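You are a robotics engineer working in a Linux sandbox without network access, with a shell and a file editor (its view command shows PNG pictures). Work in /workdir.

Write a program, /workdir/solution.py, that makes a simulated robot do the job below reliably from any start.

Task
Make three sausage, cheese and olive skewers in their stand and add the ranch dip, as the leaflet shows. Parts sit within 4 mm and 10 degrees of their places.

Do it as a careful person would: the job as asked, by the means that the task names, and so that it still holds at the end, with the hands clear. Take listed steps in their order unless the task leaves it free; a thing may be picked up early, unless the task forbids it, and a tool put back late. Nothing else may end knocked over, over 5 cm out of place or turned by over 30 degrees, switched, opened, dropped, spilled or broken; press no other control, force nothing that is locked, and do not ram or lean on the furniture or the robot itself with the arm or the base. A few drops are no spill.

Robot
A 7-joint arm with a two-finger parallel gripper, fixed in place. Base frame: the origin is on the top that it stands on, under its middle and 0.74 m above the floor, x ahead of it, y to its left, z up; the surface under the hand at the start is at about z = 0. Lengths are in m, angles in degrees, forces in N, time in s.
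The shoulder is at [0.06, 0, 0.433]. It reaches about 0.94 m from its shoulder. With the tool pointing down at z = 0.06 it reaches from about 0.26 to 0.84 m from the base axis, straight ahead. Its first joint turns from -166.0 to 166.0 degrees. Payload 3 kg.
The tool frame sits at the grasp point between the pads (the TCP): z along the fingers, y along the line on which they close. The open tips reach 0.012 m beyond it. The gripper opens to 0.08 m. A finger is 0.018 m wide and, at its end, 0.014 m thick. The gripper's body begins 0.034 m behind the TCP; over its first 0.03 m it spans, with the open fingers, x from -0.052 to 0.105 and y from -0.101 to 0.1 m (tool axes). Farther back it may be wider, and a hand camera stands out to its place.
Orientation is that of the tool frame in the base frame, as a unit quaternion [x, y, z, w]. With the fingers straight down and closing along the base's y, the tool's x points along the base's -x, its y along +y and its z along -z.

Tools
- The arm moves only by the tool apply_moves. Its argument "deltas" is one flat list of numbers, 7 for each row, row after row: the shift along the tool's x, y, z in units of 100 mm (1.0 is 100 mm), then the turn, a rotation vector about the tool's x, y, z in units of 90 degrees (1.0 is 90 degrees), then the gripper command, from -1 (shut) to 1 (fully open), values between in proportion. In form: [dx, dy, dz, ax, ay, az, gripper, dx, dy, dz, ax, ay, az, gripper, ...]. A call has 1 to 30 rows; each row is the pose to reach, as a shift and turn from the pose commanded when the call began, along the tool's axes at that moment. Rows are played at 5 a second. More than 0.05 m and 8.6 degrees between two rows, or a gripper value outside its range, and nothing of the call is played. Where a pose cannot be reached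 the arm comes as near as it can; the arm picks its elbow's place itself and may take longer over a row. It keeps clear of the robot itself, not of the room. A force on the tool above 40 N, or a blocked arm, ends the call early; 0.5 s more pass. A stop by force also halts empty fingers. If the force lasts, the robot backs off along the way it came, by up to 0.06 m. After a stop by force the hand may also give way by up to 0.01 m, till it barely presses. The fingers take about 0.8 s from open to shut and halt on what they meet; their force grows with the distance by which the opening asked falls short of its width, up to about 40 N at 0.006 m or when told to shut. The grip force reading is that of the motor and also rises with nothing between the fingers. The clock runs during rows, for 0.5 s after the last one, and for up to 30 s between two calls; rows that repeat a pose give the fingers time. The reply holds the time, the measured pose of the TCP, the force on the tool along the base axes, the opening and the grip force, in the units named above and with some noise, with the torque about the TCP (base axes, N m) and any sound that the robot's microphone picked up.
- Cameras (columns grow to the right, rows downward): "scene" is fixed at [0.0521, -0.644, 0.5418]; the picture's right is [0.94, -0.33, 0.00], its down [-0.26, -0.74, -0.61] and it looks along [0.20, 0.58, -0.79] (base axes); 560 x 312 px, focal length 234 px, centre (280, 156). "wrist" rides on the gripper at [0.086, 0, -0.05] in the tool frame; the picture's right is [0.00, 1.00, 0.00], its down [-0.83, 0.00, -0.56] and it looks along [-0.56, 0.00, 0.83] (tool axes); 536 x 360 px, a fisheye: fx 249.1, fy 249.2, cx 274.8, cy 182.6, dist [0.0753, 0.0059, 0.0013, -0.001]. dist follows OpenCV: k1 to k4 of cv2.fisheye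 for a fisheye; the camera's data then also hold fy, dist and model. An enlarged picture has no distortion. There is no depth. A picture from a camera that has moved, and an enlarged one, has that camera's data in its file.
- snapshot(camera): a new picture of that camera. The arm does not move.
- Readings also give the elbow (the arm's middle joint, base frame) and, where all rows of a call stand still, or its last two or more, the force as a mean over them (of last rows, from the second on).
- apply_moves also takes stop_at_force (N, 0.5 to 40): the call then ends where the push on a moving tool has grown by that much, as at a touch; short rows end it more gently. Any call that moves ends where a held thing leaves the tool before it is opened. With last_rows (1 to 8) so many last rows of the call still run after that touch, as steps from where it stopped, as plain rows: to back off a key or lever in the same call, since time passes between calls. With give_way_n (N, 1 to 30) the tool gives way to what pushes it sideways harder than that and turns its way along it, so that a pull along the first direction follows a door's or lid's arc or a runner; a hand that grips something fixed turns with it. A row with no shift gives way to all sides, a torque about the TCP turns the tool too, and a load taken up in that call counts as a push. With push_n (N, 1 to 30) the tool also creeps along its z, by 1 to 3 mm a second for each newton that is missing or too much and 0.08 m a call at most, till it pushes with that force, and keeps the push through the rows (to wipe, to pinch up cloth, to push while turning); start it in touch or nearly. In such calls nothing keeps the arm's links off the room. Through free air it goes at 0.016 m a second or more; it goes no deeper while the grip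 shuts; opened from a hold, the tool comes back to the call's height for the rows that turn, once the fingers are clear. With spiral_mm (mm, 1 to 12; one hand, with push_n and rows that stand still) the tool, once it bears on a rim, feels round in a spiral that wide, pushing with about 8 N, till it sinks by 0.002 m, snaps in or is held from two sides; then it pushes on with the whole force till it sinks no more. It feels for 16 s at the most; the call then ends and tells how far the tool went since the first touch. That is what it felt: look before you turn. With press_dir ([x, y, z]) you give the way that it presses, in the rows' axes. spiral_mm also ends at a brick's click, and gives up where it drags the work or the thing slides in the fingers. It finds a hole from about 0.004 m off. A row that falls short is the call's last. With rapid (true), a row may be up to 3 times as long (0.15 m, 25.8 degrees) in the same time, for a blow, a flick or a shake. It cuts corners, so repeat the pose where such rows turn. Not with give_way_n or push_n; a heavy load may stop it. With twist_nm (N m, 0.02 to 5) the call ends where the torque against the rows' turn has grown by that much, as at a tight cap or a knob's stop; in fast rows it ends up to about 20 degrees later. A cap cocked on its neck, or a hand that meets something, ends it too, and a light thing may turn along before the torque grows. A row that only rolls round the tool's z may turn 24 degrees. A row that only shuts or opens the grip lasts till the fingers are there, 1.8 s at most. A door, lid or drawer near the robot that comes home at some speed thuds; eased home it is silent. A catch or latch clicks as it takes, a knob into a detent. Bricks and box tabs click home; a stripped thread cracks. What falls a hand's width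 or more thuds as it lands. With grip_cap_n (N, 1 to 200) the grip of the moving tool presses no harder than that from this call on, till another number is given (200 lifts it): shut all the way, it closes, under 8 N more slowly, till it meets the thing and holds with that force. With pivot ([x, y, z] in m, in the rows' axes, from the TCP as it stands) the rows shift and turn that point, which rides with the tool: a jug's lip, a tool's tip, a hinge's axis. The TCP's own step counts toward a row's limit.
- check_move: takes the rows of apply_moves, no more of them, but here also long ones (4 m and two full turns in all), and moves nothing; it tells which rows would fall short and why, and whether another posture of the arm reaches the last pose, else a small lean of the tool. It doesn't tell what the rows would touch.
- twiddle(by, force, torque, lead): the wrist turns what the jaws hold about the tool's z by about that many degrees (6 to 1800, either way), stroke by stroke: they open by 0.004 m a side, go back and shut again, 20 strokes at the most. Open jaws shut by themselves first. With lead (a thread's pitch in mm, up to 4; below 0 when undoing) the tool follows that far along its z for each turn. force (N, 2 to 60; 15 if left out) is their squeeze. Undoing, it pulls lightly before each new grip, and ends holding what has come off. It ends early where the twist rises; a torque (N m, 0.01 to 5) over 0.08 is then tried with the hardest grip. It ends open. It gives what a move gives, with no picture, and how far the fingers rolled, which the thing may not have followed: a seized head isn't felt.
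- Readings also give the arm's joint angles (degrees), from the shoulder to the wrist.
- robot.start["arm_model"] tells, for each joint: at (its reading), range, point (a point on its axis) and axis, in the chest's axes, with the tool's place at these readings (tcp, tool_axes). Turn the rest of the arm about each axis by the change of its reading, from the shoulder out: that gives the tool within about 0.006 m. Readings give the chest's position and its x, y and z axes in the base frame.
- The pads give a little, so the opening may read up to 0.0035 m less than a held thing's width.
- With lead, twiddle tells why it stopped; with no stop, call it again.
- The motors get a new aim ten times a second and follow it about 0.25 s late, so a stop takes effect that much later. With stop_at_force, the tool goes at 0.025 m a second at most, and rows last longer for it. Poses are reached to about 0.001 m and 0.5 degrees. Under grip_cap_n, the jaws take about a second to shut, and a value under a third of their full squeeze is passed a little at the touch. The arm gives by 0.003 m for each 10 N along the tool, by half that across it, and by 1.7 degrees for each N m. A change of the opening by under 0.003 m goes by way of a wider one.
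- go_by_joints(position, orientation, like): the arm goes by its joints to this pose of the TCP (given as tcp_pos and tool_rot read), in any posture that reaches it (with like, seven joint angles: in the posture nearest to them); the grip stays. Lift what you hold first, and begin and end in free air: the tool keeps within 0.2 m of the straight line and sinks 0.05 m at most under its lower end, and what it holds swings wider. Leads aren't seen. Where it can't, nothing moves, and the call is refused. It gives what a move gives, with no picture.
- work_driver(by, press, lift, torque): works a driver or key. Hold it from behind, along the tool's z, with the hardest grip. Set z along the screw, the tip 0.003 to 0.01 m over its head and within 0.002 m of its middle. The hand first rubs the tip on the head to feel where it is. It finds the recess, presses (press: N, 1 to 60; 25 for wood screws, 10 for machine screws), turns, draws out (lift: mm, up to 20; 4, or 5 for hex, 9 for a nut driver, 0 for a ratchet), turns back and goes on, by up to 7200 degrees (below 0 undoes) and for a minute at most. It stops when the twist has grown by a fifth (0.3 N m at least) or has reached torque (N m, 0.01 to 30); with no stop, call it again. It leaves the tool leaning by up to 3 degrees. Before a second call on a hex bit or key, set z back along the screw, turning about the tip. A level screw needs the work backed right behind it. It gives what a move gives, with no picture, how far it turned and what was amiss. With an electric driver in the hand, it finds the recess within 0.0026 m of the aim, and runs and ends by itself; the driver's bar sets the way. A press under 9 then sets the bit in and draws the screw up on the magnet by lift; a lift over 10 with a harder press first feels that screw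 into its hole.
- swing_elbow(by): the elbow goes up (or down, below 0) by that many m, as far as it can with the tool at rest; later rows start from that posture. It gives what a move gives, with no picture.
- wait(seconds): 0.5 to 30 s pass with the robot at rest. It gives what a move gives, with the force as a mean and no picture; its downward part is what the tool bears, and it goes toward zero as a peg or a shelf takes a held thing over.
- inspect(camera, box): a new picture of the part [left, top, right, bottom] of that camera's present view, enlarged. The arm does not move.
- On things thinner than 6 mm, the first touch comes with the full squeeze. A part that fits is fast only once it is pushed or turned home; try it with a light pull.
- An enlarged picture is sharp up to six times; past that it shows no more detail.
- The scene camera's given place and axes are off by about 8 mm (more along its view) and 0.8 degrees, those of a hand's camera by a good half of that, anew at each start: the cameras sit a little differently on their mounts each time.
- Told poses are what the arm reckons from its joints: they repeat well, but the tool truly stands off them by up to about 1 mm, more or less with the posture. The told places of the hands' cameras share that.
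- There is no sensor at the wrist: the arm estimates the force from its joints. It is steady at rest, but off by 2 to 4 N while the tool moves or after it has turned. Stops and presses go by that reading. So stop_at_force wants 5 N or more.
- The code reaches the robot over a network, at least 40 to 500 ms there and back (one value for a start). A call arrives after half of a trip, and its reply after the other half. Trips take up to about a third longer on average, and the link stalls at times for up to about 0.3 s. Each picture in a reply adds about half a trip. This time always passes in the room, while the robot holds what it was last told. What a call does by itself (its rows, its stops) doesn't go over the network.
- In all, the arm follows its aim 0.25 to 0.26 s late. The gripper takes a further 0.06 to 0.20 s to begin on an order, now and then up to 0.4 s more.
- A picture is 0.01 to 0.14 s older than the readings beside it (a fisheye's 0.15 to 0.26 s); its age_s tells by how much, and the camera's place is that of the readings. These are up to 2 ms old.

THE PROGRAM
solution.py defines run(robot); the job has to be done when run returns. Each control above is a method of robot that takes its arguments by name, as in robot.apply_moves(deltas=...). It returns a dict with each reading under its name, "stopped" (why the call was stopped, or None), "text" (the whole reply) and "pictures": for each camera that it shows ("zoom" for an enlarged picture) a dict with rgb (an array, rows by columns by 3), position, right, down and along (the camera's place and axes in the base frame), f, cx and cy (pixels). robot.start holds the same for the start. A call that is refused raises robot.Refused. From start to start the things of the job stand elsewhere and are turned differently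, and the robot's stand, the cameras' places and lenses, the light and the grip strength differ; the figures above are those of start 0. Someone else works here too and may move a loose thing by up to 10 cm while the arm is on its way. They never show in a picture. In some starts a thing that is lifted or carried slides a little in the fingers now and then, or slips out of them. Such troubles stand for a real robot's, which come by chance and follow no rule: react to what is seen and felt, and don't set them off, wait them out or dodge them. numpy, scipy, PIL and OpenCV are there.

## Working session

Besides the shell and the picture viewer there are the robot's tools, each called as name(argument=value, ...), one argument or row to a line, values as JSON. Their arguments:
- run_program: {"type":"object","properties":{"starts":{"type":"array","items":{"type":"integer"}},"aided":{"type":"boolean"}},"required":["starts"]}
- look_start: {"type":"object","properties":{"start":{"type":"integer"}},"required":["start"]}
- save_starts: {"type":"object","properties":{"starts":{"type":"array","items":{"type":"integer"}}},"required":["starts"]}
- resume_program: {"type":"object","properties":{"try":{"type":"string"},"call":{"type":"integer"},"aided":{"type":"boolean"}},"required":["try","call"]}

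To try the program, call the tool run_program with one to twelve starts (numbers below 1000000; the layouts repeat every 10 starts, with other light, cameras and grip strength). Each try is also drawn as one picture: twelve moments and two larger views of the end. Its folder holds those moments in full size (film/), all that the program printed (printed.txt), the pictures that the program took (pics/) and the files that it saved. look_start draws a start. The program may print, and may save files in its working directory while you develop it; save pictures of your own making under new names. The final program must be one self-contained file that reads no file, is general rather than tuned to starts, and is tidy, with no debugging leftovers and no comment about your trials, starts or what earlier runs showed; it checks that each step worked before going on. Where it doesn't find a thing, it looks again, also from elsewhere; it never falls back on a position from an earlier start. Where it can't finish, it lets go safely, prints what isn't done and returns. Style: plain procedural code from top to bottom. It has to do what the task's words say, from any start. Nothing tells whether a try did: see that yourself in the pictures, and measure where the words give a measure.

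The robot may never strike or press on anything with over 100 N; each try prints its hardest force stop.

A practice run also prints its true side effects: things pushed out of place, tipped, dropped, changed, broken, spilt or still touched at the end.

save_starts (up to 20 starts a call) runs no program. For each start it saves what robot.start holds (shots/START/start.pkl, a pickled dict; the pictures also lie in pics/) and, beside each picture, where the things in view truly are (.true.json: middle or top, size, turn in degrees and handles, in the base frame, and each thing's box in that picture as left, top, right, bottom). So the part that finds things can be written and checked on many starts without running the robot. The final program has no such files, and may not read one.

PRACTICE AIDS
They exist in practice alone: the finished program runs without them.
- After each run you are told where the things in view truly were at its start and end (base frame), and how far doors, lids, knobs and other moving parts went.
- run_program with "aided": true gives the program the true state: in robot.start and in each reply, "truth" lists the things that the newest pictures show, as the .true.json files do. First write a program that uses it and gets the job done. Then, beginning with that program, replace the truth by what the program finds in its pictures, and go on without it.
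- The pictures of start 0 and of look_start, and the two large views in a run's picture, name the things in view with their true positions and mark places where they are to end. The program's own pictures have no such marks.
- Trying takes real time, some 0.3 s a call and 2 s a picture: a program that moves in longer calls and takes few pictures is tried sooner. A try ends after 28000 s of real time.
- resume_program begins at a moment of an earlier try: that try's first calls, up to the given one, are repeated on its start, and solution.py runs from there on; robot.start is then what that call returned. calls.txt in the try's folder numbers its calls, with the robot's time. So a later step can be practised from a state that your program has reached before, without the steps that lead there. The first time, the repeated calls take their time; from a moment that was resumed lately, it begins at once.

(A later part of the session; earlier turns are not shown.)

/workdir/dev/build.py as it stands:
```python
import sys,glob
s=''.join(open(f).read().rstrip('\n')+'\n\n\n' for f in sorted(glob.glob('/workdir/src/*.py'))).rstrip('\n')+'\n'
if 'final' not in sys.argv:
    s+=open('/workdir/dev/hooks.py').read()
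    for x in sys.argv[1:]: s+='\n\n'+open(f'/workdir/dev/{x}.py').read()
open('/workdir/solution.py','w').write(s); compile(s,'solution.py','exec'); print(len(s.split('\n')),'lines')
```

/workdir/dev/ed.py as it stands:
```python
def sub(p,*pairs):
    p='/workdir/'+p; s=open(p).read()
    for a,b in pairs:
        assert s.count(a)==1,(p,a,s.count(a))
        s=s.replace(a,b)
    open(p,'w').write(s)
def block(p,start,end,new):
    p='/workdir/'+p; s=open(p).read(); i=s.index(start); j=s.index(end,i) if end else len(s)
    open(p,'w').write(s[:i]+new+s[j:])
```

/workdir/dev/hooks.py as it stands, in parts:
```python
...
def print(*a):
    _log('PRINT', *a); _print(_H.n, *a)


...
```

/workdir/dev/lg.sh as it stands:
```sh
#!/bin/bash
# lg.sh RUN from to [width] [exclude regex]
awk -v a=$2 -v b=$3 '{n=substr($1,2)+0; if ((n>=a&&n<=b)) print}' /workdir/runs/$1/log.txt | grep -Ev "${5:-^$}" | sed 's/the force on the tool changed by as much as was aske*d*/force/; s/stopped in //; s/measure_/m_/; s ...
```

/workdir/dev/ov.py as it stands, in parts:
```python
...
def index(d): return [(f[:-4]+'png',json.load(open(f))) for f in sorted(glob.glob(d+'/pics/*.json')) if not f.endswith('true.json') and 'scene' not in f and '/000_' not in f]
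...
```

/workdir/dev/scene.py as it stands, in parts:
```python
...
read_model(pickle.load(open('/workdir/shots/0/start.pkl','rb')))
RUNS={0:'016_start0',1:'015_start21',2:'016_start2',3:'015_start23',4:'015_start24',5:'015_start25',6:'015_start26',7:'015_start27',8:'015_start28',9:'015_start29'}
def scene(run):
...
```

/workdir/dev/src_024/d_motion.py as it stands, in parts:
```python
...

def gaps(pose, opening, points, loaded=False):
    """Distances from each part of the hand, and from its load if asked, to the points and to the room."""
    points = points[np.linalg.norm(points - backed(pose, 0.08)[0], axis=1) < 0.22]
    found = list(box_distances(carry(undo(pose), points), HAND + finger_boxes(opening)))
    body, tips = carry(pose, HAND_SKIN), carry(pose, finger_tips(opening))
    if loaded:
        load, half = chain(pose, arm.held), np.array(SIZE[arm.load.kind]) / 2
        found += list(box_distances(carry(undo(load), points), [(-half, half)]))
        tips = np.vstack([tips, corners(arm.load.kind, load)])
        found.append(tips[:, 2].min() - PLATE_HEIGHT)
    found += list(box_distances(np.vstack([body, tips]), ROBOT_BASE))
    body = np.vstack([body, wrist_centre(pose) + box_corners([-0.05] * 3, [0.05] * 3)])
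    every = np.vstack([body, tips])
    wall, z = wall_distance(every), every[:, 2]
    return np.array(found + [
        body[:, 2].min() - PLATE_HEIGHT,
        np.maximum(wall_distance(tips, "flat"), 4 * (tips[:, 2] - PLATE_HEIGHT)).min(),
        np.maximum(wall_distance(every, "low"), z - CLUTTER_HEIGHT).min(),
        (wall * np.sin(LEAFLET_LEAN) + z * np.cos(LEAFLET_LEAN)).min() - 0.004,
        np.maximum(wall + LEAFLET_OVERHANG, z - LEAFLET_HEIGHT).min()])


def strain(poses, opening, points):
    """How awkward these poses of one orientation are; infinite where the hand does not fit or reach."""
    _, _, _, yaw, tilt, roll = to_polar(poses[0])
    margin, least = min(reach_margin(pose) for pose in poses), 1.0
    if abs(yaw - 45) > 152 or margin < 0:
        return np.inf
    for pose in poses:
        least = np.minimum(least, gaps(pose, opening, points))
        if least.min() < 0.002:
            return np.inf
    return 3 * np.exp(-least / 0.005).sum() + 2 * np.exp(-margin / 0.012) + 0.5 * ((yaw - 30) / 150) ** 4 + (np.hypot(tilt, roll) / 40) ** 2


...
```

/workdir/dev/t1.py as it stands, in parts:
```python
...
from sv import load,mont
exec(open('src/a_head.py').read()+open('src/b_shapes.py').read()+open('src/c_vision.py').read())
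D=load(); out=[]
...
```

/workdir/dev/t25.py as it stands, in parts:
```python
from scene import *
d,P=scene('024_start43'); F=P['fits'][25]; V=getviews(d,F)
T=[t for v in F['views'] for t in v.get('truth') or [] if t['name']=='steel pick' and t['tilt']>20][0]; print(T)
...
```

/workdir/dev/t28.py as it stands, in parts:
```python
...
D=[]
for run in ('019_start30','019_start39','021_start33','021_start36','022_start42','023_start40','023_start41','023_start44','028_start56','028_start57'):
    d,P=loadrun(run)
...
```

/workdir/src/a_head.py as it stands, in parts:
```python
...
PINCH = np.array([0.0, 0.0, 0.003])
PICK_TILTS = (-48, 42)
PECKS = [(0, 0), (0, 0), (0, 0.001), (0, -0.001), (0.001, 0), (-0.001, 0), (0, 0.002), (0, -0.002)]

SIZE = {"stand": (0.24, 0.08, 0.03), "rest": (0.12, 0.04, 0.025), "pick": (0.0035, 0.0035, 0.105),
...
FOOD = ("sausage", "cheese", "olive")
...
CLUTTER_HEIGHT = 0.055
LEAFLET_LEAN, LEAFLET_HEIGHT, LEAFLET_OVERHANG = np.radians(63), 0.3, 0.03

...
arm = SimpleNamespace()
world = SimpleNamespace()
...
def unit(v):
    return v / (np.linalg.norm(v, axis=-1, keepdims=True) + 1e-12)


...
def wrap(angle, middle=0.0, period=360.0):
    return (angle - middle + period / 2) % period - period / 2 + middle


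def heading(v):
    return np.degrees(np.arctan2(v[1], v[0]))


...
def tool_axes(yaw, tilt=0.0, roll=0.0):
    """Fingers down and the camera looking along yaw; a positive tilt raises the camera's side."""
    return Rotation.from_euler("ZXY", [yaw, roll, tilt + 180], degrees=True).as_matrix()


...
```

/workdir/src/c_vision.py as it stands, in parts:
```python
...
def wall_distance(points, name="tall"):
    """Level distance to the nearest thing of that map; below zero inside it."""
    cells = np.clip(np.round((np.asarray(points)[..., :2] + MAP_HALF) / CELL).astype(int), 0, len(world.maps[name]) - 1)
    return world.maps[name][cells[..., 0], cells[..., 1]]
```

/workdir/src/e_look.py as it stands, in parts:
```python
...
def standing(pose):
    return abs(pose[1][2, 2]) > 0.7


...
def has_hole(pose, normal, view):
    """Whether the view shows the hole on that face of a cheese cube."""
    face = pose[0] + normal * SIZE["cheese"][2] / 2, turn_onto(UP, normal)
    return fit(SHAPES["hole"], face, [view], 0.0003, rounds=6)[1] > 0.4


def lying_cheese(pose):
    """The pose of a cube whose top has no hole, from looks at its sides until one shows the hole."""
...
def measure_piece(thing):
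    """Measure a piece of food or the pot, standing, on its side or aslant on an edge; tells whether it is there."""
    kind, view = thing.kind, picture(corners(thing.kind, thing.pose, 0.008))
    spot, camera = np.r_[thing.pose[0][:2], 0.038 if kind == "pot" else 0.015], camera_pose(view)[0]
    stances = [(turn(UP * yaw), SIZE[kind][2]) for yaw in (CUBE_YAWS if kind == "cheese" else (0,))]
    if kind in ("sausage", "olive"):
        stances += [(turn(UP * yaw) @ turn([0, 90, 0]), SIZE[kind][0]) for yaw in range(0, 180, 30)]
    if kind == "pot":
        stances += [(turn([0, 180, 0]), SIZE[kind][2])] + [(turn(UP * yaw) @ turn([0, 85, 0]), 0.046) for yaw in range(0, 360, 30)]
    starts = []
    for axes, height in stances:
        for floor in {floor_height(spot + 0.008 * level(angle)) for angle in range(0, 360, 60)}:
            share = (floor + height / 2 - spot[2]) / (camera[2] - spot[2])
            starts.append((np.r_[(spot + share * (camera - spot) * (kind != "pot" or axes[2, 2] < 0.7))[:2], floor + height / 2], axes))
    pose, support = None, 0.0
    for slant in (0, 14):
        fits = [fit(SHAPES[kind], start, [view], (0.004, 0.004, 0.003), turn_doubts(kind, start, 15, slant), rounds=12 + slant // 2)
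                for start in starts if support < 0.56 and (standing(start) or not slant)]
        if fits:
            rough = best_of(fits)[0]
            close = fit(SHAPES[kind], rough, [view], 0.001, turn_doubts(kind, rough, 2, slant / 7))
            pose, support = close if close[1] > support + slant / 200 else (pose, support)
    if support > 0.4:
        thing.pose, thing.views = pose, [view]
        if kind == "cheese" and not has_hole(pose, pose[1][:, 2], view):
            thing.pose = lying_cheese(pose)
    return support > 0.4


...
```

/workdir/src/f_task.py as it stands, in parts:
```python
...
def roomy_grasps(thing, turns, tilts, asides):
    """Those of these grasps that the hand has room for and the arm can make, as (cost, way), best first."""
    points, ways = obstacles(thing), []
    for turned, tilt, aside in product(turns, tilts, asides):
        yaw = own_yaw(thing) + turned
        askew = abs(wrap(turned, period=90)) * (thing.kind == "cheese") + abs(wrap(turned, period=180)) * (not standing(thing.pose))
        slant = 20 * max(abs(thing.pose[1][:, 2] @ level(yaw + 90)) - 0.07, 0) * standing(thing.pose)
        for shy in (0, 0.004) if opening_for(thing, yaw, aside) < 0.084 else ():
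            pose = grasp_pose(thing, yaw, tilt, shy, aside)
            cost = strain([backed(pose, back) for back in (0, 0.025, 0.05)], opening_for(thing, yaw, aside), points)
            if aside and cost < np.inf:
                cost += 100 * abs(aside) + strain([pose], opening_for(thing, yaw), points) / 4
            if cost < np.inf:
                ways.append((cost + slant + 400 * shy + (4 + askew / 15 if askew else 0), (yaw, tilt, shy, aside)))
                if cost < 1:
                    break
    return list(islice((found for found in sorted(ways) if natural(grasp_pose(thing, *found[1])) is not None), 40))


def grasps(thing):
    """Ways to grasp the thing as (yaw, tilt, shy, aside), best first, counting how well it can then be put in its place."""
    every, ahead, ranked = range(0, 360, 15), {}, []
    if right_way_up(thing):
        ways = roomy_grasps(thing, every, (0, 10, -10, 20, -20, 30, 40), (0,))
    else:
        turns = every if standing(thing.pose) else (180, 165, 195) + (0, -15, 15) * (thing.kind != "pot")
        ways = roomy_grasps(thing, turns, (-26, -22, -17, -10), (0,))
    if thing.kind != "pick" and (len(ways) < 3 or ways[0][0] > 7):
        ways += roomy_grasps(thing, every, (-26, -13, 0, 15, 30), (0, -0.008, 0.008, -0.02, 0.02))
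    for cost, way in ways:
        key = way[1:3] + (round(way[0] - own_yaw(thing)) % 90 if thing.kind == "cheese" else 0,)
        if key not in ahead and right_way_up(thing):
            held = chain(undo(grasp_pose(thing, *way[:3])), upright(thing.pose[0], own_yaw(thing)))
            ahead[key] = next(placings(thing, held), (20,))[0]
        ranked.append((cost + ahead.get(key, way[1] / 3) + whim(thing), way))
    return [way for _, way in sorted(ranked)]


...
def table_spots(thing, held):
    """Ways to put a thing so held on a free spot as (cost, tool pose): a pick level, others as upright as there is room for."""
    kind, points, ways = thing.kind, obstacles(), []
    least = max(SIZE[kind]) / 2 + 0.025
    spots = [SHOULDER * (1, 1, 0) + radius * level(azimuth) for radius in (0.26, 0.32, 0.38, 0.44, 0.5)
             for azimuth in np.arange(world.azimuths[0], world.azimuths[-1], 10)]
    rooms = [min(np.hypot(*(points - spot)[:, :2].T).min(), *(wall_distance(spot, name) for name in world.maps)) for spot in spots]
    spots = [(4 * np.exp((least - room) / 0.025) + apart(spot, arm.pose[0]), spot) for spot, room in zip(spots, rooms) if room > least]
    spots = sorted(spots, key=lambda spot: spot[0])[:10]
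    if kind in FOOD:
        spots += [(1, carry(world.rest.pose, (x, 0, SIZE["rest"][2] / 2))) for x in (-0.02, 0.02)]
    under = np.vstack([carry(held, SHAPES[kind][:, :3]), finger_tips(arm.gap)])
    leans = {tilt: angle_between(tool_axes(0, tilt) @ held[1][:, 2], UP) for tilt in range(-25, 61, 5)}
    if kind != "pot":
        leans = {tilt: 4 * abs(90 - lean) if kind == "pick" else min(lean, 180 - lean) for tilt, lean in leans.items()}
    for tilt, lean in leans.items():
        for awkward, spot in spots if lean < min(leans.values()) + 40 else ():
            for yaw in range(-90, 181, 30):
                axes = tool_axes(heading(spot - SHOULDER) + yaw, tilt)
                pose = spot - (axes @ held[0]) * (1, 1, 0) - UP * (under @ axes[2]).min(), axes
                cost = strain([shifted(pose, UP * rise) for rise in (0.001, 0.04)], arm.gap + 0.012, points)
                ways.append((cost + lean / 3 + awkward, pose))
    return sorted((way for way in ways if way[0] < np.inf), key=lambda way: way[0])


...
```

View /workdir/pics/m.png

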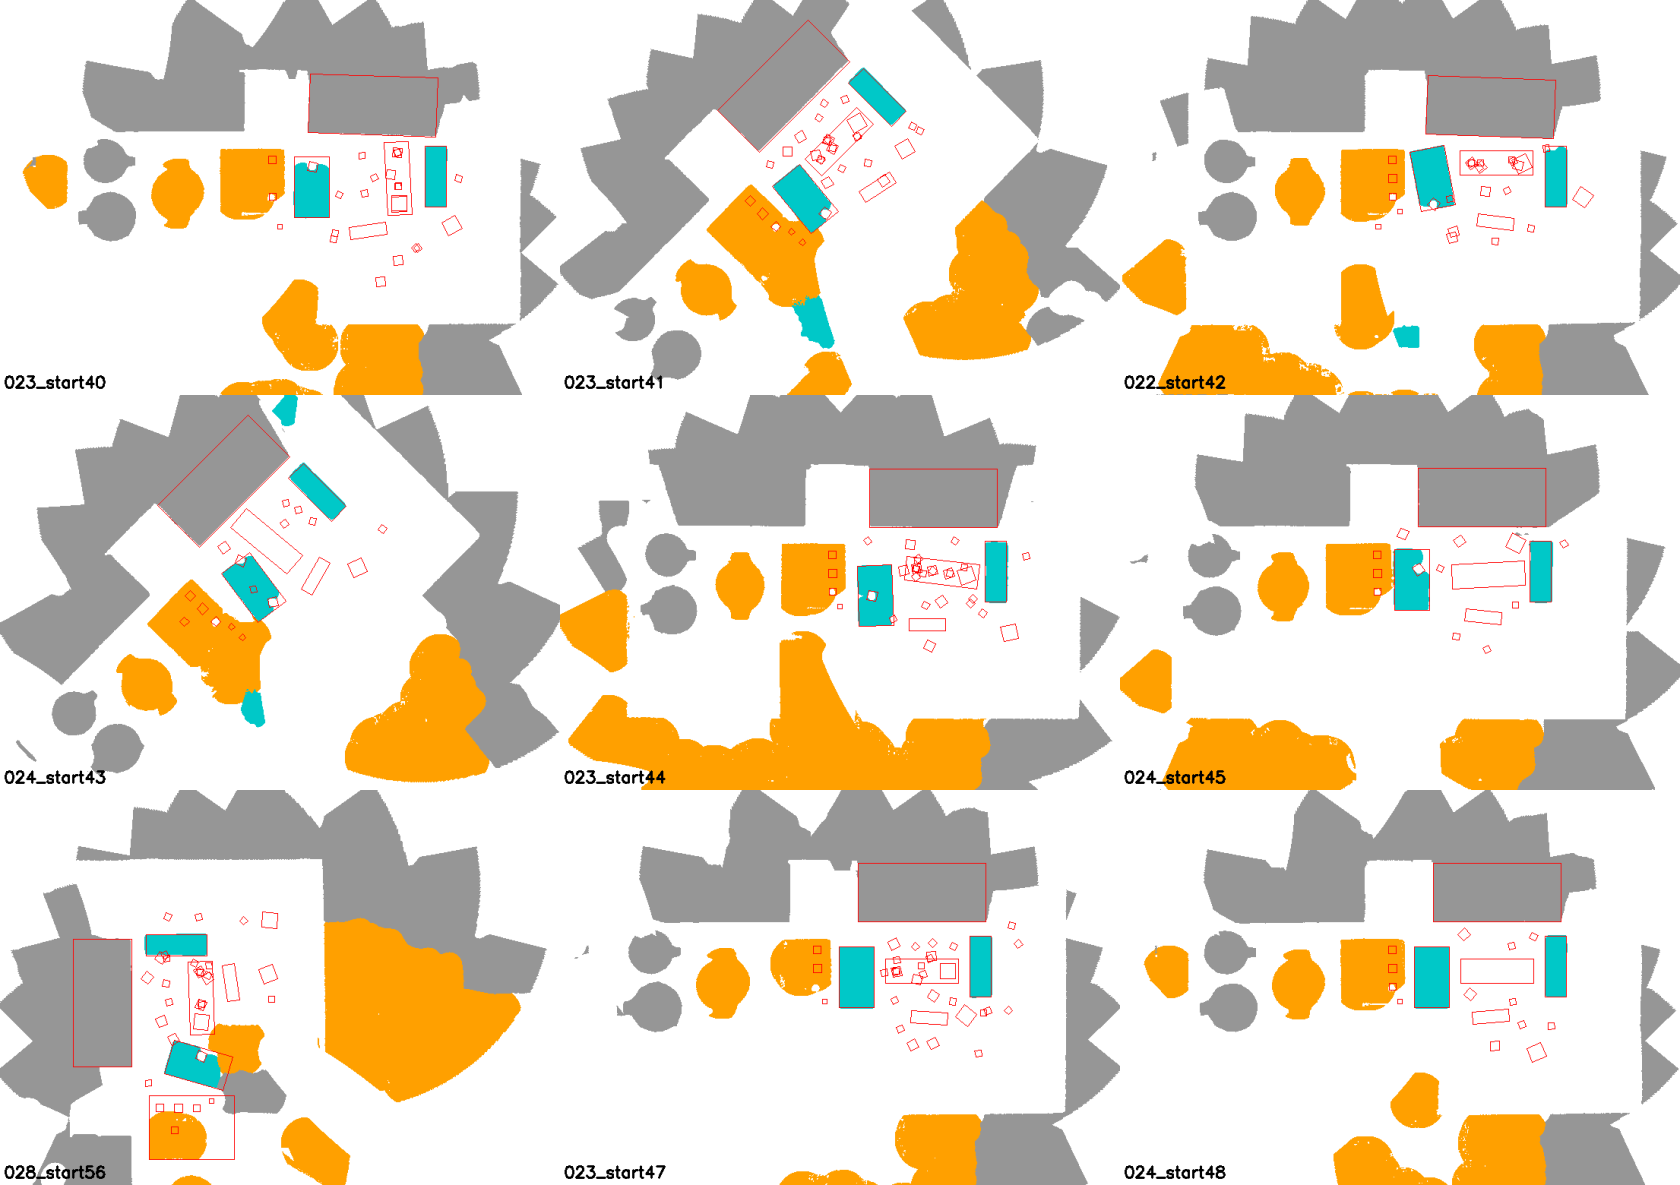

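```bash
cd /workdir; cp -r src dev/src_029; python3 - <<'E'
import sys; sys.path.insert(0,'dev')
from ed import *
sub('src/a_head.py',("np.radians(63), 0.3, 0.03","np.radians(63), 0.3, 0.04"),
    ("PICK_TILTS = (-48, 42)\n","PICK_TILTS = (-48, 42)\nRIGHTING_TILT = -26\n"))
sub('src/d_motion.py',
("""    wall, z = wall_distance(every), every[:, 2]
""","""    wall, z = wall_distance(every), every[:, 2]
    leaned_back = wall_distance(every - LEAFLET_OVERHANG * unit(every * (1, 1, 0)))
"""),
("np.maximum(wall + LEAFLET_OVERHANG, z - LEAFLET_HEIGHT).min()])","np.max([wall, leaned_back, z - LEAFLET_HEIGHT], axis=0).min()])"))
sub('src/f_task.py',
("""        askew = abs(wrap(turned, period=90)) * (thing.kind == "cheese") + abs(wrap(turned, period=180)) * (not standing(thing.pose))
""","""        askew = abs(wrap(turned, period=90)) * (thing.kind == "cheese")
        askew += abs(wrap(turned - 180, period=360 if thing.kind == "pot" else 180)) * (not standing(thing.pose))
"""),
("roomy_grasps(thing, turns, (-26, -22, -17, -10), (0,))","roomy_grasps(thing, turns, (RIGHTING_TILT, -22, -17, -10), (0,))"),
("roomy_grasps(thing, every, (-26, -13, 0, 15, 30),","roomy_grasps(thing, every, (RIGHTING_TILT, -13, 0, 15, 30),"),
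("""    rooms = [min(np.hypot(*(points - spot)[:, :2].T).min(), *(wall_distance(spot, name) for name in world.maps)) for spot in spots]
""","""    rooms = [min(np.hypot(*(points - spot)[:, :2].T).min(), wall_distance(spot) - 0.06, wall_distance(spot, "low"), wall_distance(spot, "flat"))
             for spot in spots]
"""),
("""                ways.append((cost + lean / 3 + awkward, pose))
""","""                if kind != "pick" and lean > 60 and cost < np.inf:
                    cost += min(strain([(pose[0], tool_axes(heading(-axes @ held[1][:, 2]), RIGHTING_TILT))], arm.gap + 0.012, points), 15)
                ways.append((cost + lean / 3 + awkward, pose))
"""))
E
cat > dev/t30.py <<'E'
import sys, time
from scene import *
import ov
old=open('/workdir/dev/src_029/d_motion.py').read()
G=grasps.__globals__
newgaps=G['gaps']
ns=dict(G); ns['LEAFLET_OVERHANG']=0.03
exec(old[old.index('def gaps'):old.index('def strain')],ns)
oldgaps=ns['gaps']
for run in ['023_start40','023_start41','025_start52','024_start43','023_start44','024_start45','015_start26','023_start47','024_start48','015_start29']:
    d,P=scene(run)
    out=[]
    for t in world.things:
        if t.kind in FOOD+('pot',) and wall_distance(t.pose[0])<0.15:
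            r=[]
            for g in (oldgaps,newgaps):
                G['gaps']=g
                w=roomy_grasps(t,range(0,360,15),(0,10,-10,20,-20,30,40),(0,))
                r.append((len(w),round(float(w[0][0]),2) if w else None))
            out.append((t.kind,round(float(wall_distance(t.pose[0])),3),r))
    print(run,out)
E
python3 dev/build.py final; cd dev; python3 t30.py
```

```text
1901 lines
023_start40 [('sausage', 0.05, [(17, 0.12), (19, 0.1)]), ('sausage', 0.11, [(40, 2.31), (40, 2.31)]), ('cheese', 0.071, [(40, 0.06), (40, 0.05)]), ('pot', 0.012, [(0, None), (0, None)])]
023_start41 [('sausage', 0.067, [(31, 0.62), (38, 0.61)]), ('sausage', 0.064, [(24, 0.67), (27, 0.65)]), ('cheese', 0.059, [(32, 0.7), (34, 0.43)]), ('cheese', 0.042, [(10, 6.73), (13, 6.6)]), ('olive', 0.082, [(40, 0.14), (40, 0.14)])]Traceback (most recent call last):
  File "/workdir/dev/t30.py", line 11, in <module>
    d,P=scene(run)
        ~~~~~^^^^^
  File "/workdir/dev/scene.py", line 7, in scene
    d,P=loadrun(run); world.maps={k:v.astype(float) for k,v in P['maps'].items()}; world.things=[]; arm.load=None; arm.mount=P['mount']; arm.slack=0.0012
        ~~~~~~~^^^^^
  File "/workdir/dev/ov.py", line 8, in loadrun
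    d=glob.glob(f'/workdir/runs/{run}')[0]; return d,pickle.load(open(d+'/fits.pkl','rb'))
                                                                 ~~~~^^^^^^^^^^^^^^^^^^^^
FileNotFoundError: [Errno 2] No such file or directory: '/workdir/runs/025_start52/fits.pkl'
```

```bash
cd /workdir; sed -i "s/025_start52/022_start42/" dev/t30.py; (cd dev; python3 t30.py | tail -8); for r in runs/02[3-9]*; do [ -f $r/log.txt ] && echo $r $(grep -m1 ' things ' $r/log.txt | grep -o "('pot[^)]*)" | tr '\n' ' ') n=$(grep -m1 ' things ' $r/log.txt | grep -o "('[a-z]*'" | sort | uniq -c | tr -s ' \n' ' '); done
```

```text
022_start42 [('olive', 0.078, [(6, 6.3), (6, 6.45)]), ('olive', 0.027, [(15, 2.51), (14, 2.58)]), ('pot', 0.015, [(1, 7.97), (2, 6.55)])]
024_start43 [('sausage', 0.06, [(22, 0.2), (30, 0.14)]), ('sausage', 0.129, [(40, 1.66), (40, 1.66)]), ('cheese', 0.147, [(40, 0.23), (40, 0.23)]), ('cheese', 0.103, [(40, 0.3), (40, 0.27)]), ('olive', 0.147, [(40, 0.12), (40, 0.12)])]
023_start44 [('sausage', 0.06, [(12, 0.18), (18, 0.15)]), ('cheese', 0.052, [(28, 1.39), (21, 2.56)]), ('cheese', 0.047, [(13, 0.26), (20, 0.24)]), ('pot', 0.003, [(0, None), (0, None)]), ('pot', 0.005, [(0, None), (5, 1.25)])]
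024_start45 [('sausage', 0.05, [(10, 0.28), (10, 0.23)]), ('sausage', 0.061, [(40, 0.77), (32, 0.77)]), ('sausage', 0.14, [(40, 2.28), (40, 2.28)]), ('cheese', 0.137, [(40, 0.15), (40, 0.15)]), ('cheese', 0.045, [(9, 0.18), (13, 0.15)]), ('olive', 0.075, [(40, 0.26), (40, 0.43)]), ('pot', 0.028, [(30, 0.09), (24, 0.2)])]
015_start26 [('sausage', 0.053, [(21, 0.09), (23, 0.09)]), ('sausage', 0.1, [(40, 0.06), (40, 0.05)]), ('cheese', 0.122, [(40, 0.13), (40, 0.13)]), ('cheese', 0.076, [(40, 0.08), (40, 0.15)]), ('cheese', 0.131, [(10, 7.37), (10, 7.37)]), ('olive', 0.143, [(40, 0.01), (40, 0.01)]), ('olive', 0.115, [(40, 0.12), (40, 0.12)])]
023_start47 [('sausage', 0.073, [(29, 0.18), (35, 0.18)]), ('cheese', 0.083, [(40, 0.15), (40, 0.15)]), ('cheese', 0.083, [(40, 0.08), (40, 0.08)]), ('olive', 0.129, [(40, 0.01), (40, 0.01)])]
024_start48 [('sausage', 0.04, [(9, 0.3), (10, 0.24)]), ('cheese', 0.083, [(40, 0.17), (40, 0.17)]), ('cheese', 0.043, [(8, 4.44), (9, 4.42)]), ('olive', 0.05, [(28, 3.12), (28, 2.82)])]
015_start29 [('sausage', 0.06, [(25, 0.07), (31, 0.02)]), ('sausage', 0.112, [(40, 0.01), (40, 0.01)]), ('sausage', 0.143, [(40, 2.25), (40, 2.25)]), ('cheese', 0.043, [(12, 0.14), (16, 0.11)]), ('olive', 0.13, [(40, 0.01), (40, 0.01)]), ('pot', 0.018, [(0, None), (1, 7.86)]), ('pot', 0.128, [(40, 0.08), (40, 0.08)])]
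runs/023_start40 ('pot', 0.177, -0.558) ('pot', 0.25, 0.472) n= 3 ('cheese' 3 ('olive' 3 ('pick' 2 ('pot' 1 ('rest' 3 ('sausage' 1 ('stand'
runs/023_start41 ('pot', 0.43, -0.213) n= 3 ('cheese' 3 ('olive' 3 ('pick' 1 ('pot' 1 ('rest' 3 ('sausage' 1 ('stand'
runs/023_start44 ('pot', 0.137, -0.553) ('pot', 0.25, 0.48) ('pot', 0.162, 0.482) n= 3 ('cheese' 2 ('olive' 3 ('pick' 3 ('pot' 1 ('rest' 3 ('sausage' 1 ('stand'
runs/023_start47 ('pot', 0.18, -0.413) n= 3 ('cheese' 3 ('olive' 3 ('pick' 1 ('pot' 1 ('rest' 3 ('sausage' 1 ('stand'
runs/024_start43 ('pot', 0.352, -0.253) n= 3 ('cheese' 3 ('olive' 3 ('pick' 1 ('pot' 1 ('rest' 3 ('sausage' 1 ('stand'
runs/024_start45 ('pot', 0.432, -0.378) n= 3 ('cheese' 3 ('olive' 3 ('pick' 1 ('pot' 1 ('rest' 3 ('sausage' 1 ('stand'
runs/024_start48 ('pot', 0.057, -0.445) n= 3 ('cheese' 3 ('olive' 3 ('pick' 1 ('pot' 1 ('rest' 3 ('sausage' 1 ('stand'
runs/026_start53 ('pot', 0.352, -0.255) n= 3 ('cheese' 3 ('olive' 3 ('pick' 1 ('pot' 1 ('rest' 3 ('sausage' 1 ('stand'
runs/026_start54 ('pot', 0.14, -0.553) ('pot', 0.247, 0.47) n= 3 ('cheese' 3 ('olive' 3 ('pick' 2 ('pot' 1 ('rest' 3 ('sausage' 1 ('stand'
runs/027_start45 ('pot', 0.432, -0.378) n= 3 ('cheese' 3 ('olive' 3 ('pick' 1 ('pot' 1 ('rest' 3 ('sausage' 1 ('stand'
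runs/027_start48 ('pot', 0.06, -0.448) n= 3 ('cheese' 3 ('olive' 3 ('pick' 1 ('pot' 1 ('rest' 3 ('sausage' 1 ('stand'
runs/028_start56 ('pot', 0.317, 0.037) n= 4 ('cheese' 3 ('olive' 3 ('pick' 1 ('pot' 1 ('rest' 3 ('sausage' 1 ('stand'
runs/028_start57 ('pot', 0.177, -0.413) ('pot', 0.25, 0.522) n= 3 ('cheese' 3 ('olive' 3 ('pick' 2 ('pot' 1 ('rest' 3 ('sausage' 1 ('stand'
runs/029_start56 ('pot', 0.317, 0.045) n= 4 ('cheese' 3 ('olive' 3 ('pick' 1 ('pot' 1 ('rest' 3 ('sausage' 1 ('stand'
runs/029_start59 ('pot', 0.385, -0.665) ('pot', 0.252, 0.47) n= 3 ('cheese' 3 ('olive' 3 ('pick' 2 ('pot' 1 ('rest' 3 ('sausage' 1 ('stand'
```

```bash
cd /workdir; grep -vE "BY JOINTS|m_again|measure_again" runs/029_start56/log.txt | sed 's/the force on the tool changed by as much as was aske*d*/force/; s/stopped in //; s/measure_/m_/; s/  */ /g; s/^\[\([0-9]*\) [0-9]*s\]/\1/; s/true yaw [-0-9.]* //; s/ yaw -*[0-9]* tilt/ t/' | cut -c1-150 | head -90; echo; dev/lg.sh 029_start59 81 146 150 "BY JOINTS"
```

```text
42 calibrated True [ 2.4 0.9 -3. ] [ 0.19 0.06 -0.07]
42 things [('rest', 0.29, 0.164), ('pick', 0.251, 0.158), ('pick', 0.29, 0.164), ('pick', 0.33, 0.17), ('sausage', 0.162, 0.39), ('sausage', 0.305, 0.
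48 fit#26 m_piece pot s=0.68 at [0.3172 0.0407 0.0196] d=0.0 t 0.0 err [ 1.2 0.7 -0.4] tilt 0
48 GRASPS pot [0.317 0.041 0.02 ] 40 [[345.0, 20.0, 0.0, 0.0], [330.0, 20.0, 0.0, 0.0]]
56 fit#31 m_held pot hand s=0.65 at [-0.0049 0.0007 0.0211] d=0.0 t 0.4 err [ 0.8 1. -0.6] tilt 0
56 TOOK pot [7.631, 0.274, 0.081, -22.697, 19.881, 0.045] [51.1, 29.3, -32.5, 155.7, 60.3, 30.9, -25.5] 0.049
58 stop: row 11: the arm was blocked (hand on something outside); th [0.4467, 0.0392, 0.091] F [0.0, -2.5, -0.5] gap 0.049
61 LET GO pot [0.4252 0.0233 0.0798] tcp z 0.09
61 INJECTED POT DROP
61 PRINT Trouble: injected.
70 fit#46 m_piece pot s=0.35 at [0.4471 0.038 0.0243] d=0.0 t 85.9 err [0.1 1. 1.3] tilt 85
70 fit#49 m_piece pot s=0.32 at [0.4512 0.0396 0.0214] d=0.0 t 166.6 err [ 4.2 2.6 -1.6] tilt 85
74 fit#64 m_piece pot s=0.39 at [0.4484 0.0345 0.0287] d=0.1 t 85.0 err [ 1.4 -2.5 5.7] tilt 85
74 fit#67 m_piece pot s=0.34 at [0.4532 0.0366 0.0211] d=0.0 t 167.6 err [ 6.2 -0.4 -1.9] tilt 85
78 fit#82 m_piece pot s=0.39 at [0.4484 0.0387 0.0226] d=0.0 t 85.0 err [ 1.4 1.7 -0.4] tilt 85
78 fit#85 m_piece pot s=0.34 at [0.4465 0.0399 0.0163] d=0.0 t 176.1 err [-0.5 2.9 -6.7] tilt 85
82 fit#100 m_piece pot s=0.35 at [0.448 0.0386 0.0233] d=0.0 t 85.0 err [1. 1.6 0.3] tilt 85
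82 fit#103 m_piece pot s=0.39 at [0.4524 0.0462 0.0197] d=0.0 t 159.4 err [ 5.4 9.2 -3.3] tilt 85
86 fit#118 m_piece pot s=0.36 at [0.4482 0.0349 0.0282] d=0.1 t 85.5 err [ 1.2 -2.1 5.2] tilt 85
86 fit#121 m_piece pot s=0.34 at [0.4529 0.0369 0.0205] d=0.1 t 166.2 err [ 5.9 -0.1 -2.5] tilt 85
90 fit#136 m_piece pot s=0.38 at [0.448 0.0385 0.0226] d=0.0 t 85.9 err [ 1. 1.5 -0.4] tilt 85
90 fit#139 m_piece pot s=0.31 at [0.4474 0.0377 0.0186] d=0.0 t 177.6 err [ 0.4 0.7 -4.4] tilt 85
94 fit#154 m_piece pot s=0.35 at [0.4471 0.0384 0.0244] d=0.1 t 85.9 err [0.1 1.4 1.4] tilt 85
94 fit#157 m_piece pot s=0.31 at [0.4511 0.0411 0.0208] d=0.0 t 161.8 err [ 4.1 4.1 -2.2] tilt 85
94 PRINT Trouble: no pot could be made out.
99 fit#172 m_piece pot s=0.38 at [0.4484 0.0345 0.0285] d=0.1 t 85.0 err [ 1.4 -2.5 5.5] tilt 85
99 fit#175 m_piece pot s=0.34 at [0.4534 0.0366 0.0207] d=0.0 t 167.7 err [ 6.4 -0.4 -2.3] tilt 85
103 fit#190 m_piece pot s=0.39 at [0.4494 0.0372 0.0196] d=0.1 t 85.0 err [ 2.4 0.2 -3.4] tilt 85
103 fit#193 m_piece pot s=0.30 at [0.4461 0.0399 0.0189] d=0.0 t 171.6 err [-0.9 2.9 -4.1] tilt 85
107 fit#208 m_piece pot s=0.35 at [0.4483 0.0385 0.0229] d=0.0 t 85.5 err [ 1.3 1.5 -0.1] tilt 85
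107 fit#211 m_piece pot s=0.45 at [0.4567 0.0411 0.0185] d=0.0 t 153.6 err [ 9.7 4.1 -4.5] tilt 85
107 GRASPS pot [0.457 0.041 0.018] 40 [[-164.73, -26.0, 0.0, 0.0], [165.27, -22.0, 0.0, 0.0]]
111 PRINT Trouble: the pot is not where it was.
117 fit#228 m_piece pot s=0.41 at [0.4484 0.0379 0.0236] d=0.0 t 85.5 err [1.4 0.9 0.6] tilt 85
117 fit#231 m_piece pot s=0.38 at [0.4522 0.0364 0.0203] d=0.0 t 169.1 err [ 5.2 -0.6 -2.7] tilt 85
117 GRASPS pot [0.448 0.038 0.024] 6 [[200.191, -26.0, 0.0, 0.0], [200.191, -22.0, 0.004, 0.0]]
125 fit#236 m_held pot hand s=0.69 at [-0.0005 0.0021 0.007 ] d=0.1 t 85.3 err [ 1.6 0.9 -1. ] tilt 85
125 TOOK pot [6.374, 0.41, 0.067, 194.081, -25.957, 0.015] [7.4, 34.9, 0.3, 131.4, -9.1, 39.5, -184.4] 0.0498
130 LET GO pot [0.4987 0.0387 0.0225] tcp z 0.0274
131 SET DOWN [7.109, 0.452, 0.09, 58.031, 49.996, -0.237]
135 fit#251 m_piece pot s=0.68 at [0.4985 0.0428 0.0196] d=0.0 t 0.0 err [ 0.5 0.8 -0.4] tilt 0
135 GRASPS pot [0.499 0.043 0.02 ] 40 [[45.0, -10.0, 0.0, 0.0], [30.0, -10.0, 0.0, 0.0]]
144 fit#256 m_held pot hand s=0.63 at [0.0027 0.0005 0.0203] d=0.0 t 0.3 err [ 0.4 1.5 -0.2] tilt 0
144 TOOK pot [4.586, 0.44, 0.082, 85.414, -10.066, 0.0] [47.7, 39.4, -36.3, 136.0, 79.1, 32.3, -147.3] 0.0493
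147 heard: thud
147 LET GO pot [0.4889 0.032 0.132 ] tcp z 0.1491
147 INJECTED POT DROP
147 PRINT Trouble: injected.
152 fit#271 m_piece pot s=0.63 at [0.4811 0.0259 0.02 ] d=0.0 t 0.0 err [ 1.1 0.9 -0. ] tilt 0
152 GRASPS pot [0.481 0.026 0.02 ] 40 [[45.0, -10.0, 0.0, 0.0], [30.0, -10.0, 0.0, 0.0]]
160 fit#276 m_held pot hand s=0.65 at [0.0028 0.0007 0.0193] d=0.0 t 0.3 err [1. 1.2 0. ] tilt 0
160 TOOK pot [2.699, 0.416, 0.082, 42.389, -10.141, -0.11] [-15.5, 31.9, 11.2, 150.8, -12.8, -8.9, -38.6] 0.0484
163 LET GO pot [0.4864 0.0304 0.1035] tcp z 0.1177
163 INJECTED POT DROP
163 PRINT Trouble: injected.
171 fit#291 m_piece pot s=0.66 at [0.4627 0.0133 0.02 ] d=0.0 t 0.0 err [ 0.7 1.3 -0. ] tilt 0
171 GRASPS pot [0.463 0.013 0.02 ] 40 [[45.0, -10.0, 0.0, 0.0], [30.0, -10.0, 0.0, 0.0]]
179 fit#296 m_held pot hand s=0.65 at [0.0029 0.0006 0.0199] d=0.0 t 0.1 err [1.2 0.8 0.1] tilt 0
179 TOOK pot [1.069, 0.397, 0.082, 43.528, -9.97, 0.127] [-17.4, 31.2, 10.9, 153.7, -13.1, -10.7, -40.0] 0.0496
183 fit#297 m_block stand s=0.60 at [0.2378 0.2625 0.015 ] d=1.3 t 0.0 err [0.8 2.5 0. ] tilt 0
183 OVER [ 0.083 -0. ] [69.946, 0.275, 0.095, 142.724, -10.229, 0.23] [23.5, 25.3, 25.2, 162.2, -60.1, 9.4, -104.7]
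184 fit#298 m_opening recess s=0.80 at [0.1557 0.2584 0.03 ] d=0.7 t 0.0 
185 fit#301 m_held pot hand s=0.66 at [0.0034 0.0006 0.0195] d=0.0 t 0.1 err [ 1.2 1.2 -0.7] tilt 0
186 settle miss [-0.4 -0.2 0.3]
187 stop: row 13: force [0.1554, 0.2585, 0.0536] F [-2.0, -2.1, -0.9] gap 0.0493
189 LET GO pot [0.1552 0.2582 0.0287] tcp z 0.0479
191 SEATED pot True fit#302 s=0.49 t 0.6 err [1.9 1.9 0.3] tilt 0
192 PRINT The three skewers and the dip are in the stand.
192 cpu 135 joints [-65.3, 36.7, 119.8, 170.4, -37.3, 46.8, -119.5]

81 heard: thud
81 LET GO pot [ 0.2471 -0.2532 0.1313] tcp z 0.1469
81 INJECTED POT DROP
81 PRINT Trouble: injected.
136 fit#66 m_piece pot s=0.38 at [ 0.3435 -0.2722 0.0209] d=0.1 t 85.0 err [ 1.5 -0.2 -2.1] tilt 85
136 fit#69 m_piece pot s=0.34 at [ 0.3414 -0.2682 0.0185] d=0.0 t 171.8 err [-0.6 3.8 -4.5] tilt 85
140 fit#84 m_piece pot s=0.34 at [ 0.3421 -0.2714 0.0225] d=0.0 t 85.7 err [ 0.1 0.6 -0.5] tilt 85
140 fit#87 m_piece pot s=0.33 at [ 0.3436 -0.2703 0.0231] d=0.1 t 171.7 err [1.6 1.7 0.1] tilt 85
144 fit#102 m_piece pot s=0.55 at [ 0.3427 -0.2709 0.0233] d=0.0 t 85.0 err [0.7 1.1 0.3] tilt 85
144 fit#105 m_piece pot s=0.32 at [ 0.3445 -0.2698 0.0207] d=0.0 t 6.1 err [ 2.5 2.2 -2.3] tilt 85
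144 GRASPS pot [ 0.343 -0.271 0.023] 41 [[31.476, -26.0, 0.0, -0.008], [31.476, -26.0, 0.004, 0.0]]
```

```bash
cd /workdir; python3 - <<'E'
import sys; sys.path.insert(0,'dev')
from ed import *
sub('src/e_look.py',
("""                for start in starts if support < 0.56 and (standing(start) or not slant)]""","""                for start in starts if support < 0.56 and (start[1][2, 2] > 0.7 or not slant)]"""),
("""    if support > 0.4:
        thing.pose, thing.views = pose, [view]
        if kind == "cheese" and not has_hole(pose, pose[1][:, 2], view):
            thing.pose = lying_cheese(pose)
    return support > 0.4
""","""    if support < (0.33 if kind == "pot" and not standing(pose) else 0.4):
        return False
    thing.pose, thing.views = pose, [view]
    if kind == "cheese" and not has_hole(pose, pose[1][:, 2], view):
        thing.pose = lying_cheese(pose)
    return True
"""),
("    pose, support = None, 0.0\n    for slant","    pose, support = thing.pose, 0.0\n    for slant"))
E
sed -n '55,62p' runs/029_start56/calls.txt; ls runs/029_start56/film; ls runs/029_start56/pics | sed -n '50,80p' | tr '\n' ' '; grep -h "blocked" runs/0[12]*/log.txt | cut -c1-200 | tail -20
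```

```text
55 129.7 s apply_moves
56 129.8 s inspect
57 134.6 s check_move
58 138.1 s apply_moves
59 138.2 s check_move
60 139.9 s apply_moves
61 141.5 s apply_moves
62 144.1 s apply_moves
00_0s.png
01_22s.png
02_66s.png
03_80s.png
04_122s.png
05_146s.png
06_176s.png
07_212s.png
08_252s.png
09_289s.png
10_342s.png
11_393s.png
089_zoom.png 093_wrist.json 093_wrist.png 094_zoom.json 094_zoom.png 097_wrist.json 097_wrist.png 098_zoom.json 098_zoom.png 102_wrist.json 102_wrist.png 103_zoom.json 103_zoom.png 107_wrist.json 107_wrist.png 108_zoom.json 108_zoom.png 111_wrist.json 111_wrist.png 112_zoom.json 112_zoom.png 117_wrist.json 117_wrist.png 118_zoom.json 118_zoom.png 122_wrist.json 122_wrist.png 123_zoom.json 123_zoom.png 126_wrist.json 126_wrist.png [33 84s]   stop: stopped in row 7: the arm was blocked (arm near the robot's body); the [0.2356, 0.2682, 0.1943] F [-0.9, 1.7, -2.7] gap 0.08
[58 138s]   stop: stopped in row 11: the arm was blocked (hand on something outside); th [0.4467, 0.0392, 0.091] F [0.0, -2.5, -0.5] gap 0.049
```

View /workdir/runs/029_start56/film.png

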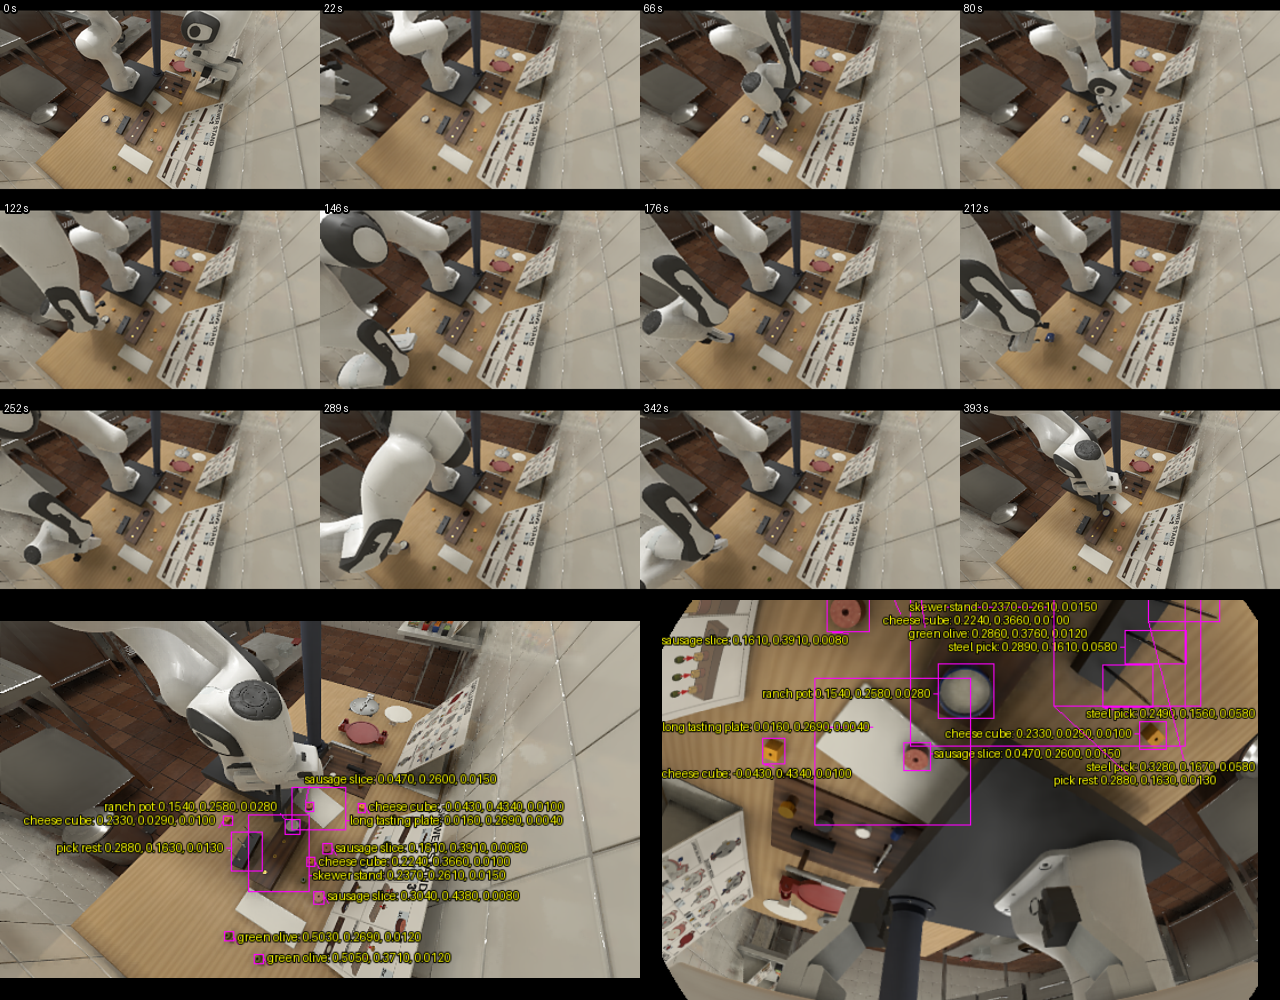

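```bash
cd /workdir; python3 dev/build.py x_pot; python3 -c "import ast;ast.parse(open('solution.py').read())"
```

```text
2023 lines
```

run_program(
  starts=[59,58,62],
  aided=true,
)

```text
start 59: the program ran to its end; ended at 349 s after 144 calls; force stops 0; side effects: none; picture: runs/030_start59/film.png
truly, at the start (base frame, m): skewer stand middle [-0.009, -0.389, 0.015], turned 118.0 degrees; sausage slice middle [0.345, -0.109, 0.015], turned 134.0 degrees; cheese cube middle [0.279, -0.352, 0.01], turned -13.0 degrees; green olive middle [0.358, -0.378, 0.012], turned -88.0 degrees; steel pick middle [0.144, -0.269, 0.058], turned -75.0 degrees; sausage slice middle [0.381, -0.278, 0.008], turned -156.0 degrees; cheese cube middle [0.303, -0.411, 0.01], turned -10.0 degrees; green olive middle [0.226, -0.49, 0.019], turned -2.0 degrees; steel pick middle [0.154, -0.308, 0.058], turned -75.0 degrees; sausage slice middle [0.433, -0.169, 0.008], turned 28.0 degrees; cheese cube middle [0.446, -0.311, 0.01], turned -21.0 degrees; green olive middle [0.285, -0.548, 0.019], turned -134.0 degrees; steel pick middle [0.165, -0.346, 0.058], turned -75.0 degrees; ranch pot middle [0.387, -0.668, 0.02], turned -176.0 degrees; narrow tasting plate middle [0.279, -0.51, 0.004], turned -110.0 degrees; pick rest middle [0.156, -0.307, 0.013], turned -75.0 degrees
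truly, at the end (base frame, m): skewer stand middle [-0.009, -0.389, 0.015], turned 118.0 degrees; sausage slice middle [0.345, -0.109, 0.015], turned 134.0 degrees; cheese cube middle [0.279, -0.352, 0.01], turned -13.0 degrees; green olive middle [0.358, -0.378, 0.012], turned -88.0 degrees; steel pick middle [0.144, -0.269, 0.058], turned -75.0 degrees; sausage slice middle [0.381, -0.278, 0.008], turned -156.0 degrees; cheese cube middle [0.303, -0.411, 0.01], turned -10.0 degrees; steel pick middle [0.154, -0.308, 0.058], turned -75.0 degrees; sausage slice middle [0.433, -0.169, 0.008], turned 28.0 degrees; cheese cube middle [0.446, -0.311, 0.01], turned -21.0 degrees; green olive middle [0.285, -0.548, 0.019], turned -134.0 degrees; steel pick middle [0.165, -0.346, 0.058], turned -75.0 degrees; ranch pot middle [-0.049, -0.316, 0.028], turned -163.0 degrees; pick rest middle [0.156, -0.307, 0.013], turned -75.0 degrees
60 Trouble: injected.
101 Trouble: injected.
117 Trouble: injected.
144 The three skewers and the dip are in the stand.

start 58: the program ran to its end; ended at 365 s after 166 calls; force stops 0; side effects: none; picture: runs/030_start58/film.png
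truly, at the start (base frame, m): skewer stand middle [0.325, -0.32, 0.015], turned -90.0 degrees; sausage slice middle [0.25, -0.23, 0.008], turned -132.0 degrees; cheese cube middle [0.408, -0.367, 0.01], turned 105.0 degrees; green olive middle [0.146, -0.497, 0.012], turned -87.0 degrees; steel pick middle [0.171, -0.258, 0.058], turned -86.0 degrees; sausage slice middle [0.08, -0.312, 0.008], turned -179.0 degrees; cheese cube middle [0.226, -0.37, 0.01], turned 98.0 degrees; green olive middle [0.44, -0.439, 0.012], turned -29.0 degrees; steel pick middle [0.174, -0.298, 0.058], turned -86.0 degrees; sausage slice middle [0.447, -0.21, 0.008], turned -136.0 degrees; cheese cube middle [0.448, -0.394, 0.01], turned -179.0 degrees; green olive middle [0.15, -0.4, 0.012], turned -162.0 degrees; steel pick middle [0.176, -0.338, 0.058], turned -86.0 degrees; ranch pot middle [0.059, -0.448, 0.02], turned -157.0 degrees; pick rest middle [0.176, -0.298, 0.013], turned -86.0 degrees; narrow tasting plate middle [0.34, -0.512, 0.004], turned -90.0 degrees
truly, at the end (base frame, m): skewer stand middle [0.325, -0.32, 0.015], turned -90.0 degrees; sausage slice middle [0.25, -0.23, 0.008], turned -132.0 degrees; cheese cube middle [0.408, -0.367, 0.01], turned 105.0 degrees; green olive middle [0.146, -0.497, 0.012], turned -87.0 degrees; steel pick middle [0.171, -0.258, 0.058], turned -86.0 degrees; sausage slice middle [0.08, -0.312, 0.008], turned -179.0 degrees; cheese cube middle [0.226, -0.37, 0.01], turned 98.0 degrees; green olive middle [0.44, -0.439, 0.012], turned -29.0 degrees; steel pick middle [0.174, -0.298, 0.058], turned -86.0 degrees; sausage slice middle [0.447, -0.21, 0.008], turned -136.0 degrees; cheese cube middle [0.448, -0.394, 0.01], turned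 -179.0 degrees; green olive middle [0.15, -0.4, 0.012], turned -162.0 degrees; steel pick middle [0.176, -0.338, 0.058], turned -86.0 degrees; ranch pot middle [0.326, -0.402, 0.028], turned -60.0 degrees; narrow tasting plate middle [0.34, -0.512, 0.004], turned -90.0 degrees; pick rest middle [0.176, -0.298, 0.013], turned -86.0 degrees
60 Trouble: injected.
100 Trouble: injected.
136 Trouble: injected.
166 The three skewers and the dip are in the stand.

start 62: the program ran to its end; ended at 328 s after 163 calls; force stops 0; side effects: none; picture: runs/030_start62/film.png
truly, at the start (base frame, m): skewer stand middle [0.386, -0.317, 0.015], turned -90.0 degrees; sausage slice middle [0.14, -0.171, 0.008], turned 16.0 degrees; cheese cube middle [0.295, -0.351, 0.01], turned -64.0 degrees; green olive middle [0.128, -0.312, 0.012], turned 88.0 degrees; steel pick middle [0.195, -0.274, 0.058], turned -97.0 degrees; sausage slice middle [0.251, -0.111, 0.015], turned -129.0 degrees; cheese cube middle [0.255, -0.434, 0.01], turned 71.0 degrees; green olive middle [0.434, -0.48, 0.019], turned -174.0 degrees; steel pick middle [0.19, -0.313, 0.058], turned -97.0 degrees; sausage slice middle [0.293, -0.279, 0.008], turned -5.0 degrees; cheese cube middle [0.267, -0.163, 0.017], turned -176.0 degrees; green olive middle [0.393, -0.459, 0.01], turned 3.0 degrees; steel pick middle [0.185, -0.353, 0.058], turned -97.0 degrees; ranch pot middle [0.273, -0.601, 0.02], turned -125.0 degrees; pick rest middle [0.192, -0.313, 0.013], turned -97.0 degrees; narrow tasting plate middle [0.34, -0.512, 0.004], turned -90.0 degrees
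truly, at the end (base frame, m): skewer stand middle [0.386, -0.317, 0.015], turned -90.0 degrees; cheese cube middle [0.295, -0.351, 0.01], turned -64.0 degrees; green olive middle [0.128, -0.312, 0.012], turned 88.0 degrees; steel pick middle [0.195, -0.274, 0.058], turned -97.0 degrees; sausage slice middle [0.251, -0.111, 0.015], turned -129.0 degrees; cheese cube middle [0.255, -0.434, 0.01], turned 71.0 degrees; green olive middle [0.434, -0.48, 0.019], turned -174.0 degrees; steel pick middle [0.19, -0.313, 0.058], turned -97.0 degrees; sausage slice middle [0.293, -0.279, 0.008], turned -5.0 degrees; cheese cube middle [0.267, -0.163, 0.017], turned -176.0 degrees; green olive middle [0.393, -0.459, 0.01], turned 3.0 degrees; steel pick middle [0.185, -0.353, 0.058], turned -97.0 degrees; ranch pot middle [0.386, -0.401, 0.028], turned 171.0 degrees; skewer leaflet middle [0.57, -0.297, 0.133], turned -92.0 degrees; narrow tasting plate middle [0.34, -0.512, 0.004], turned -90.0 degrees; pick rest middle [0.192, -0.313, 0.013], turned -97.0 degrees
60 Trouble: injected.
99 Trouble: injected.
135 Trouble: injected.
163 The three skewers and the dip are in the stand.
```

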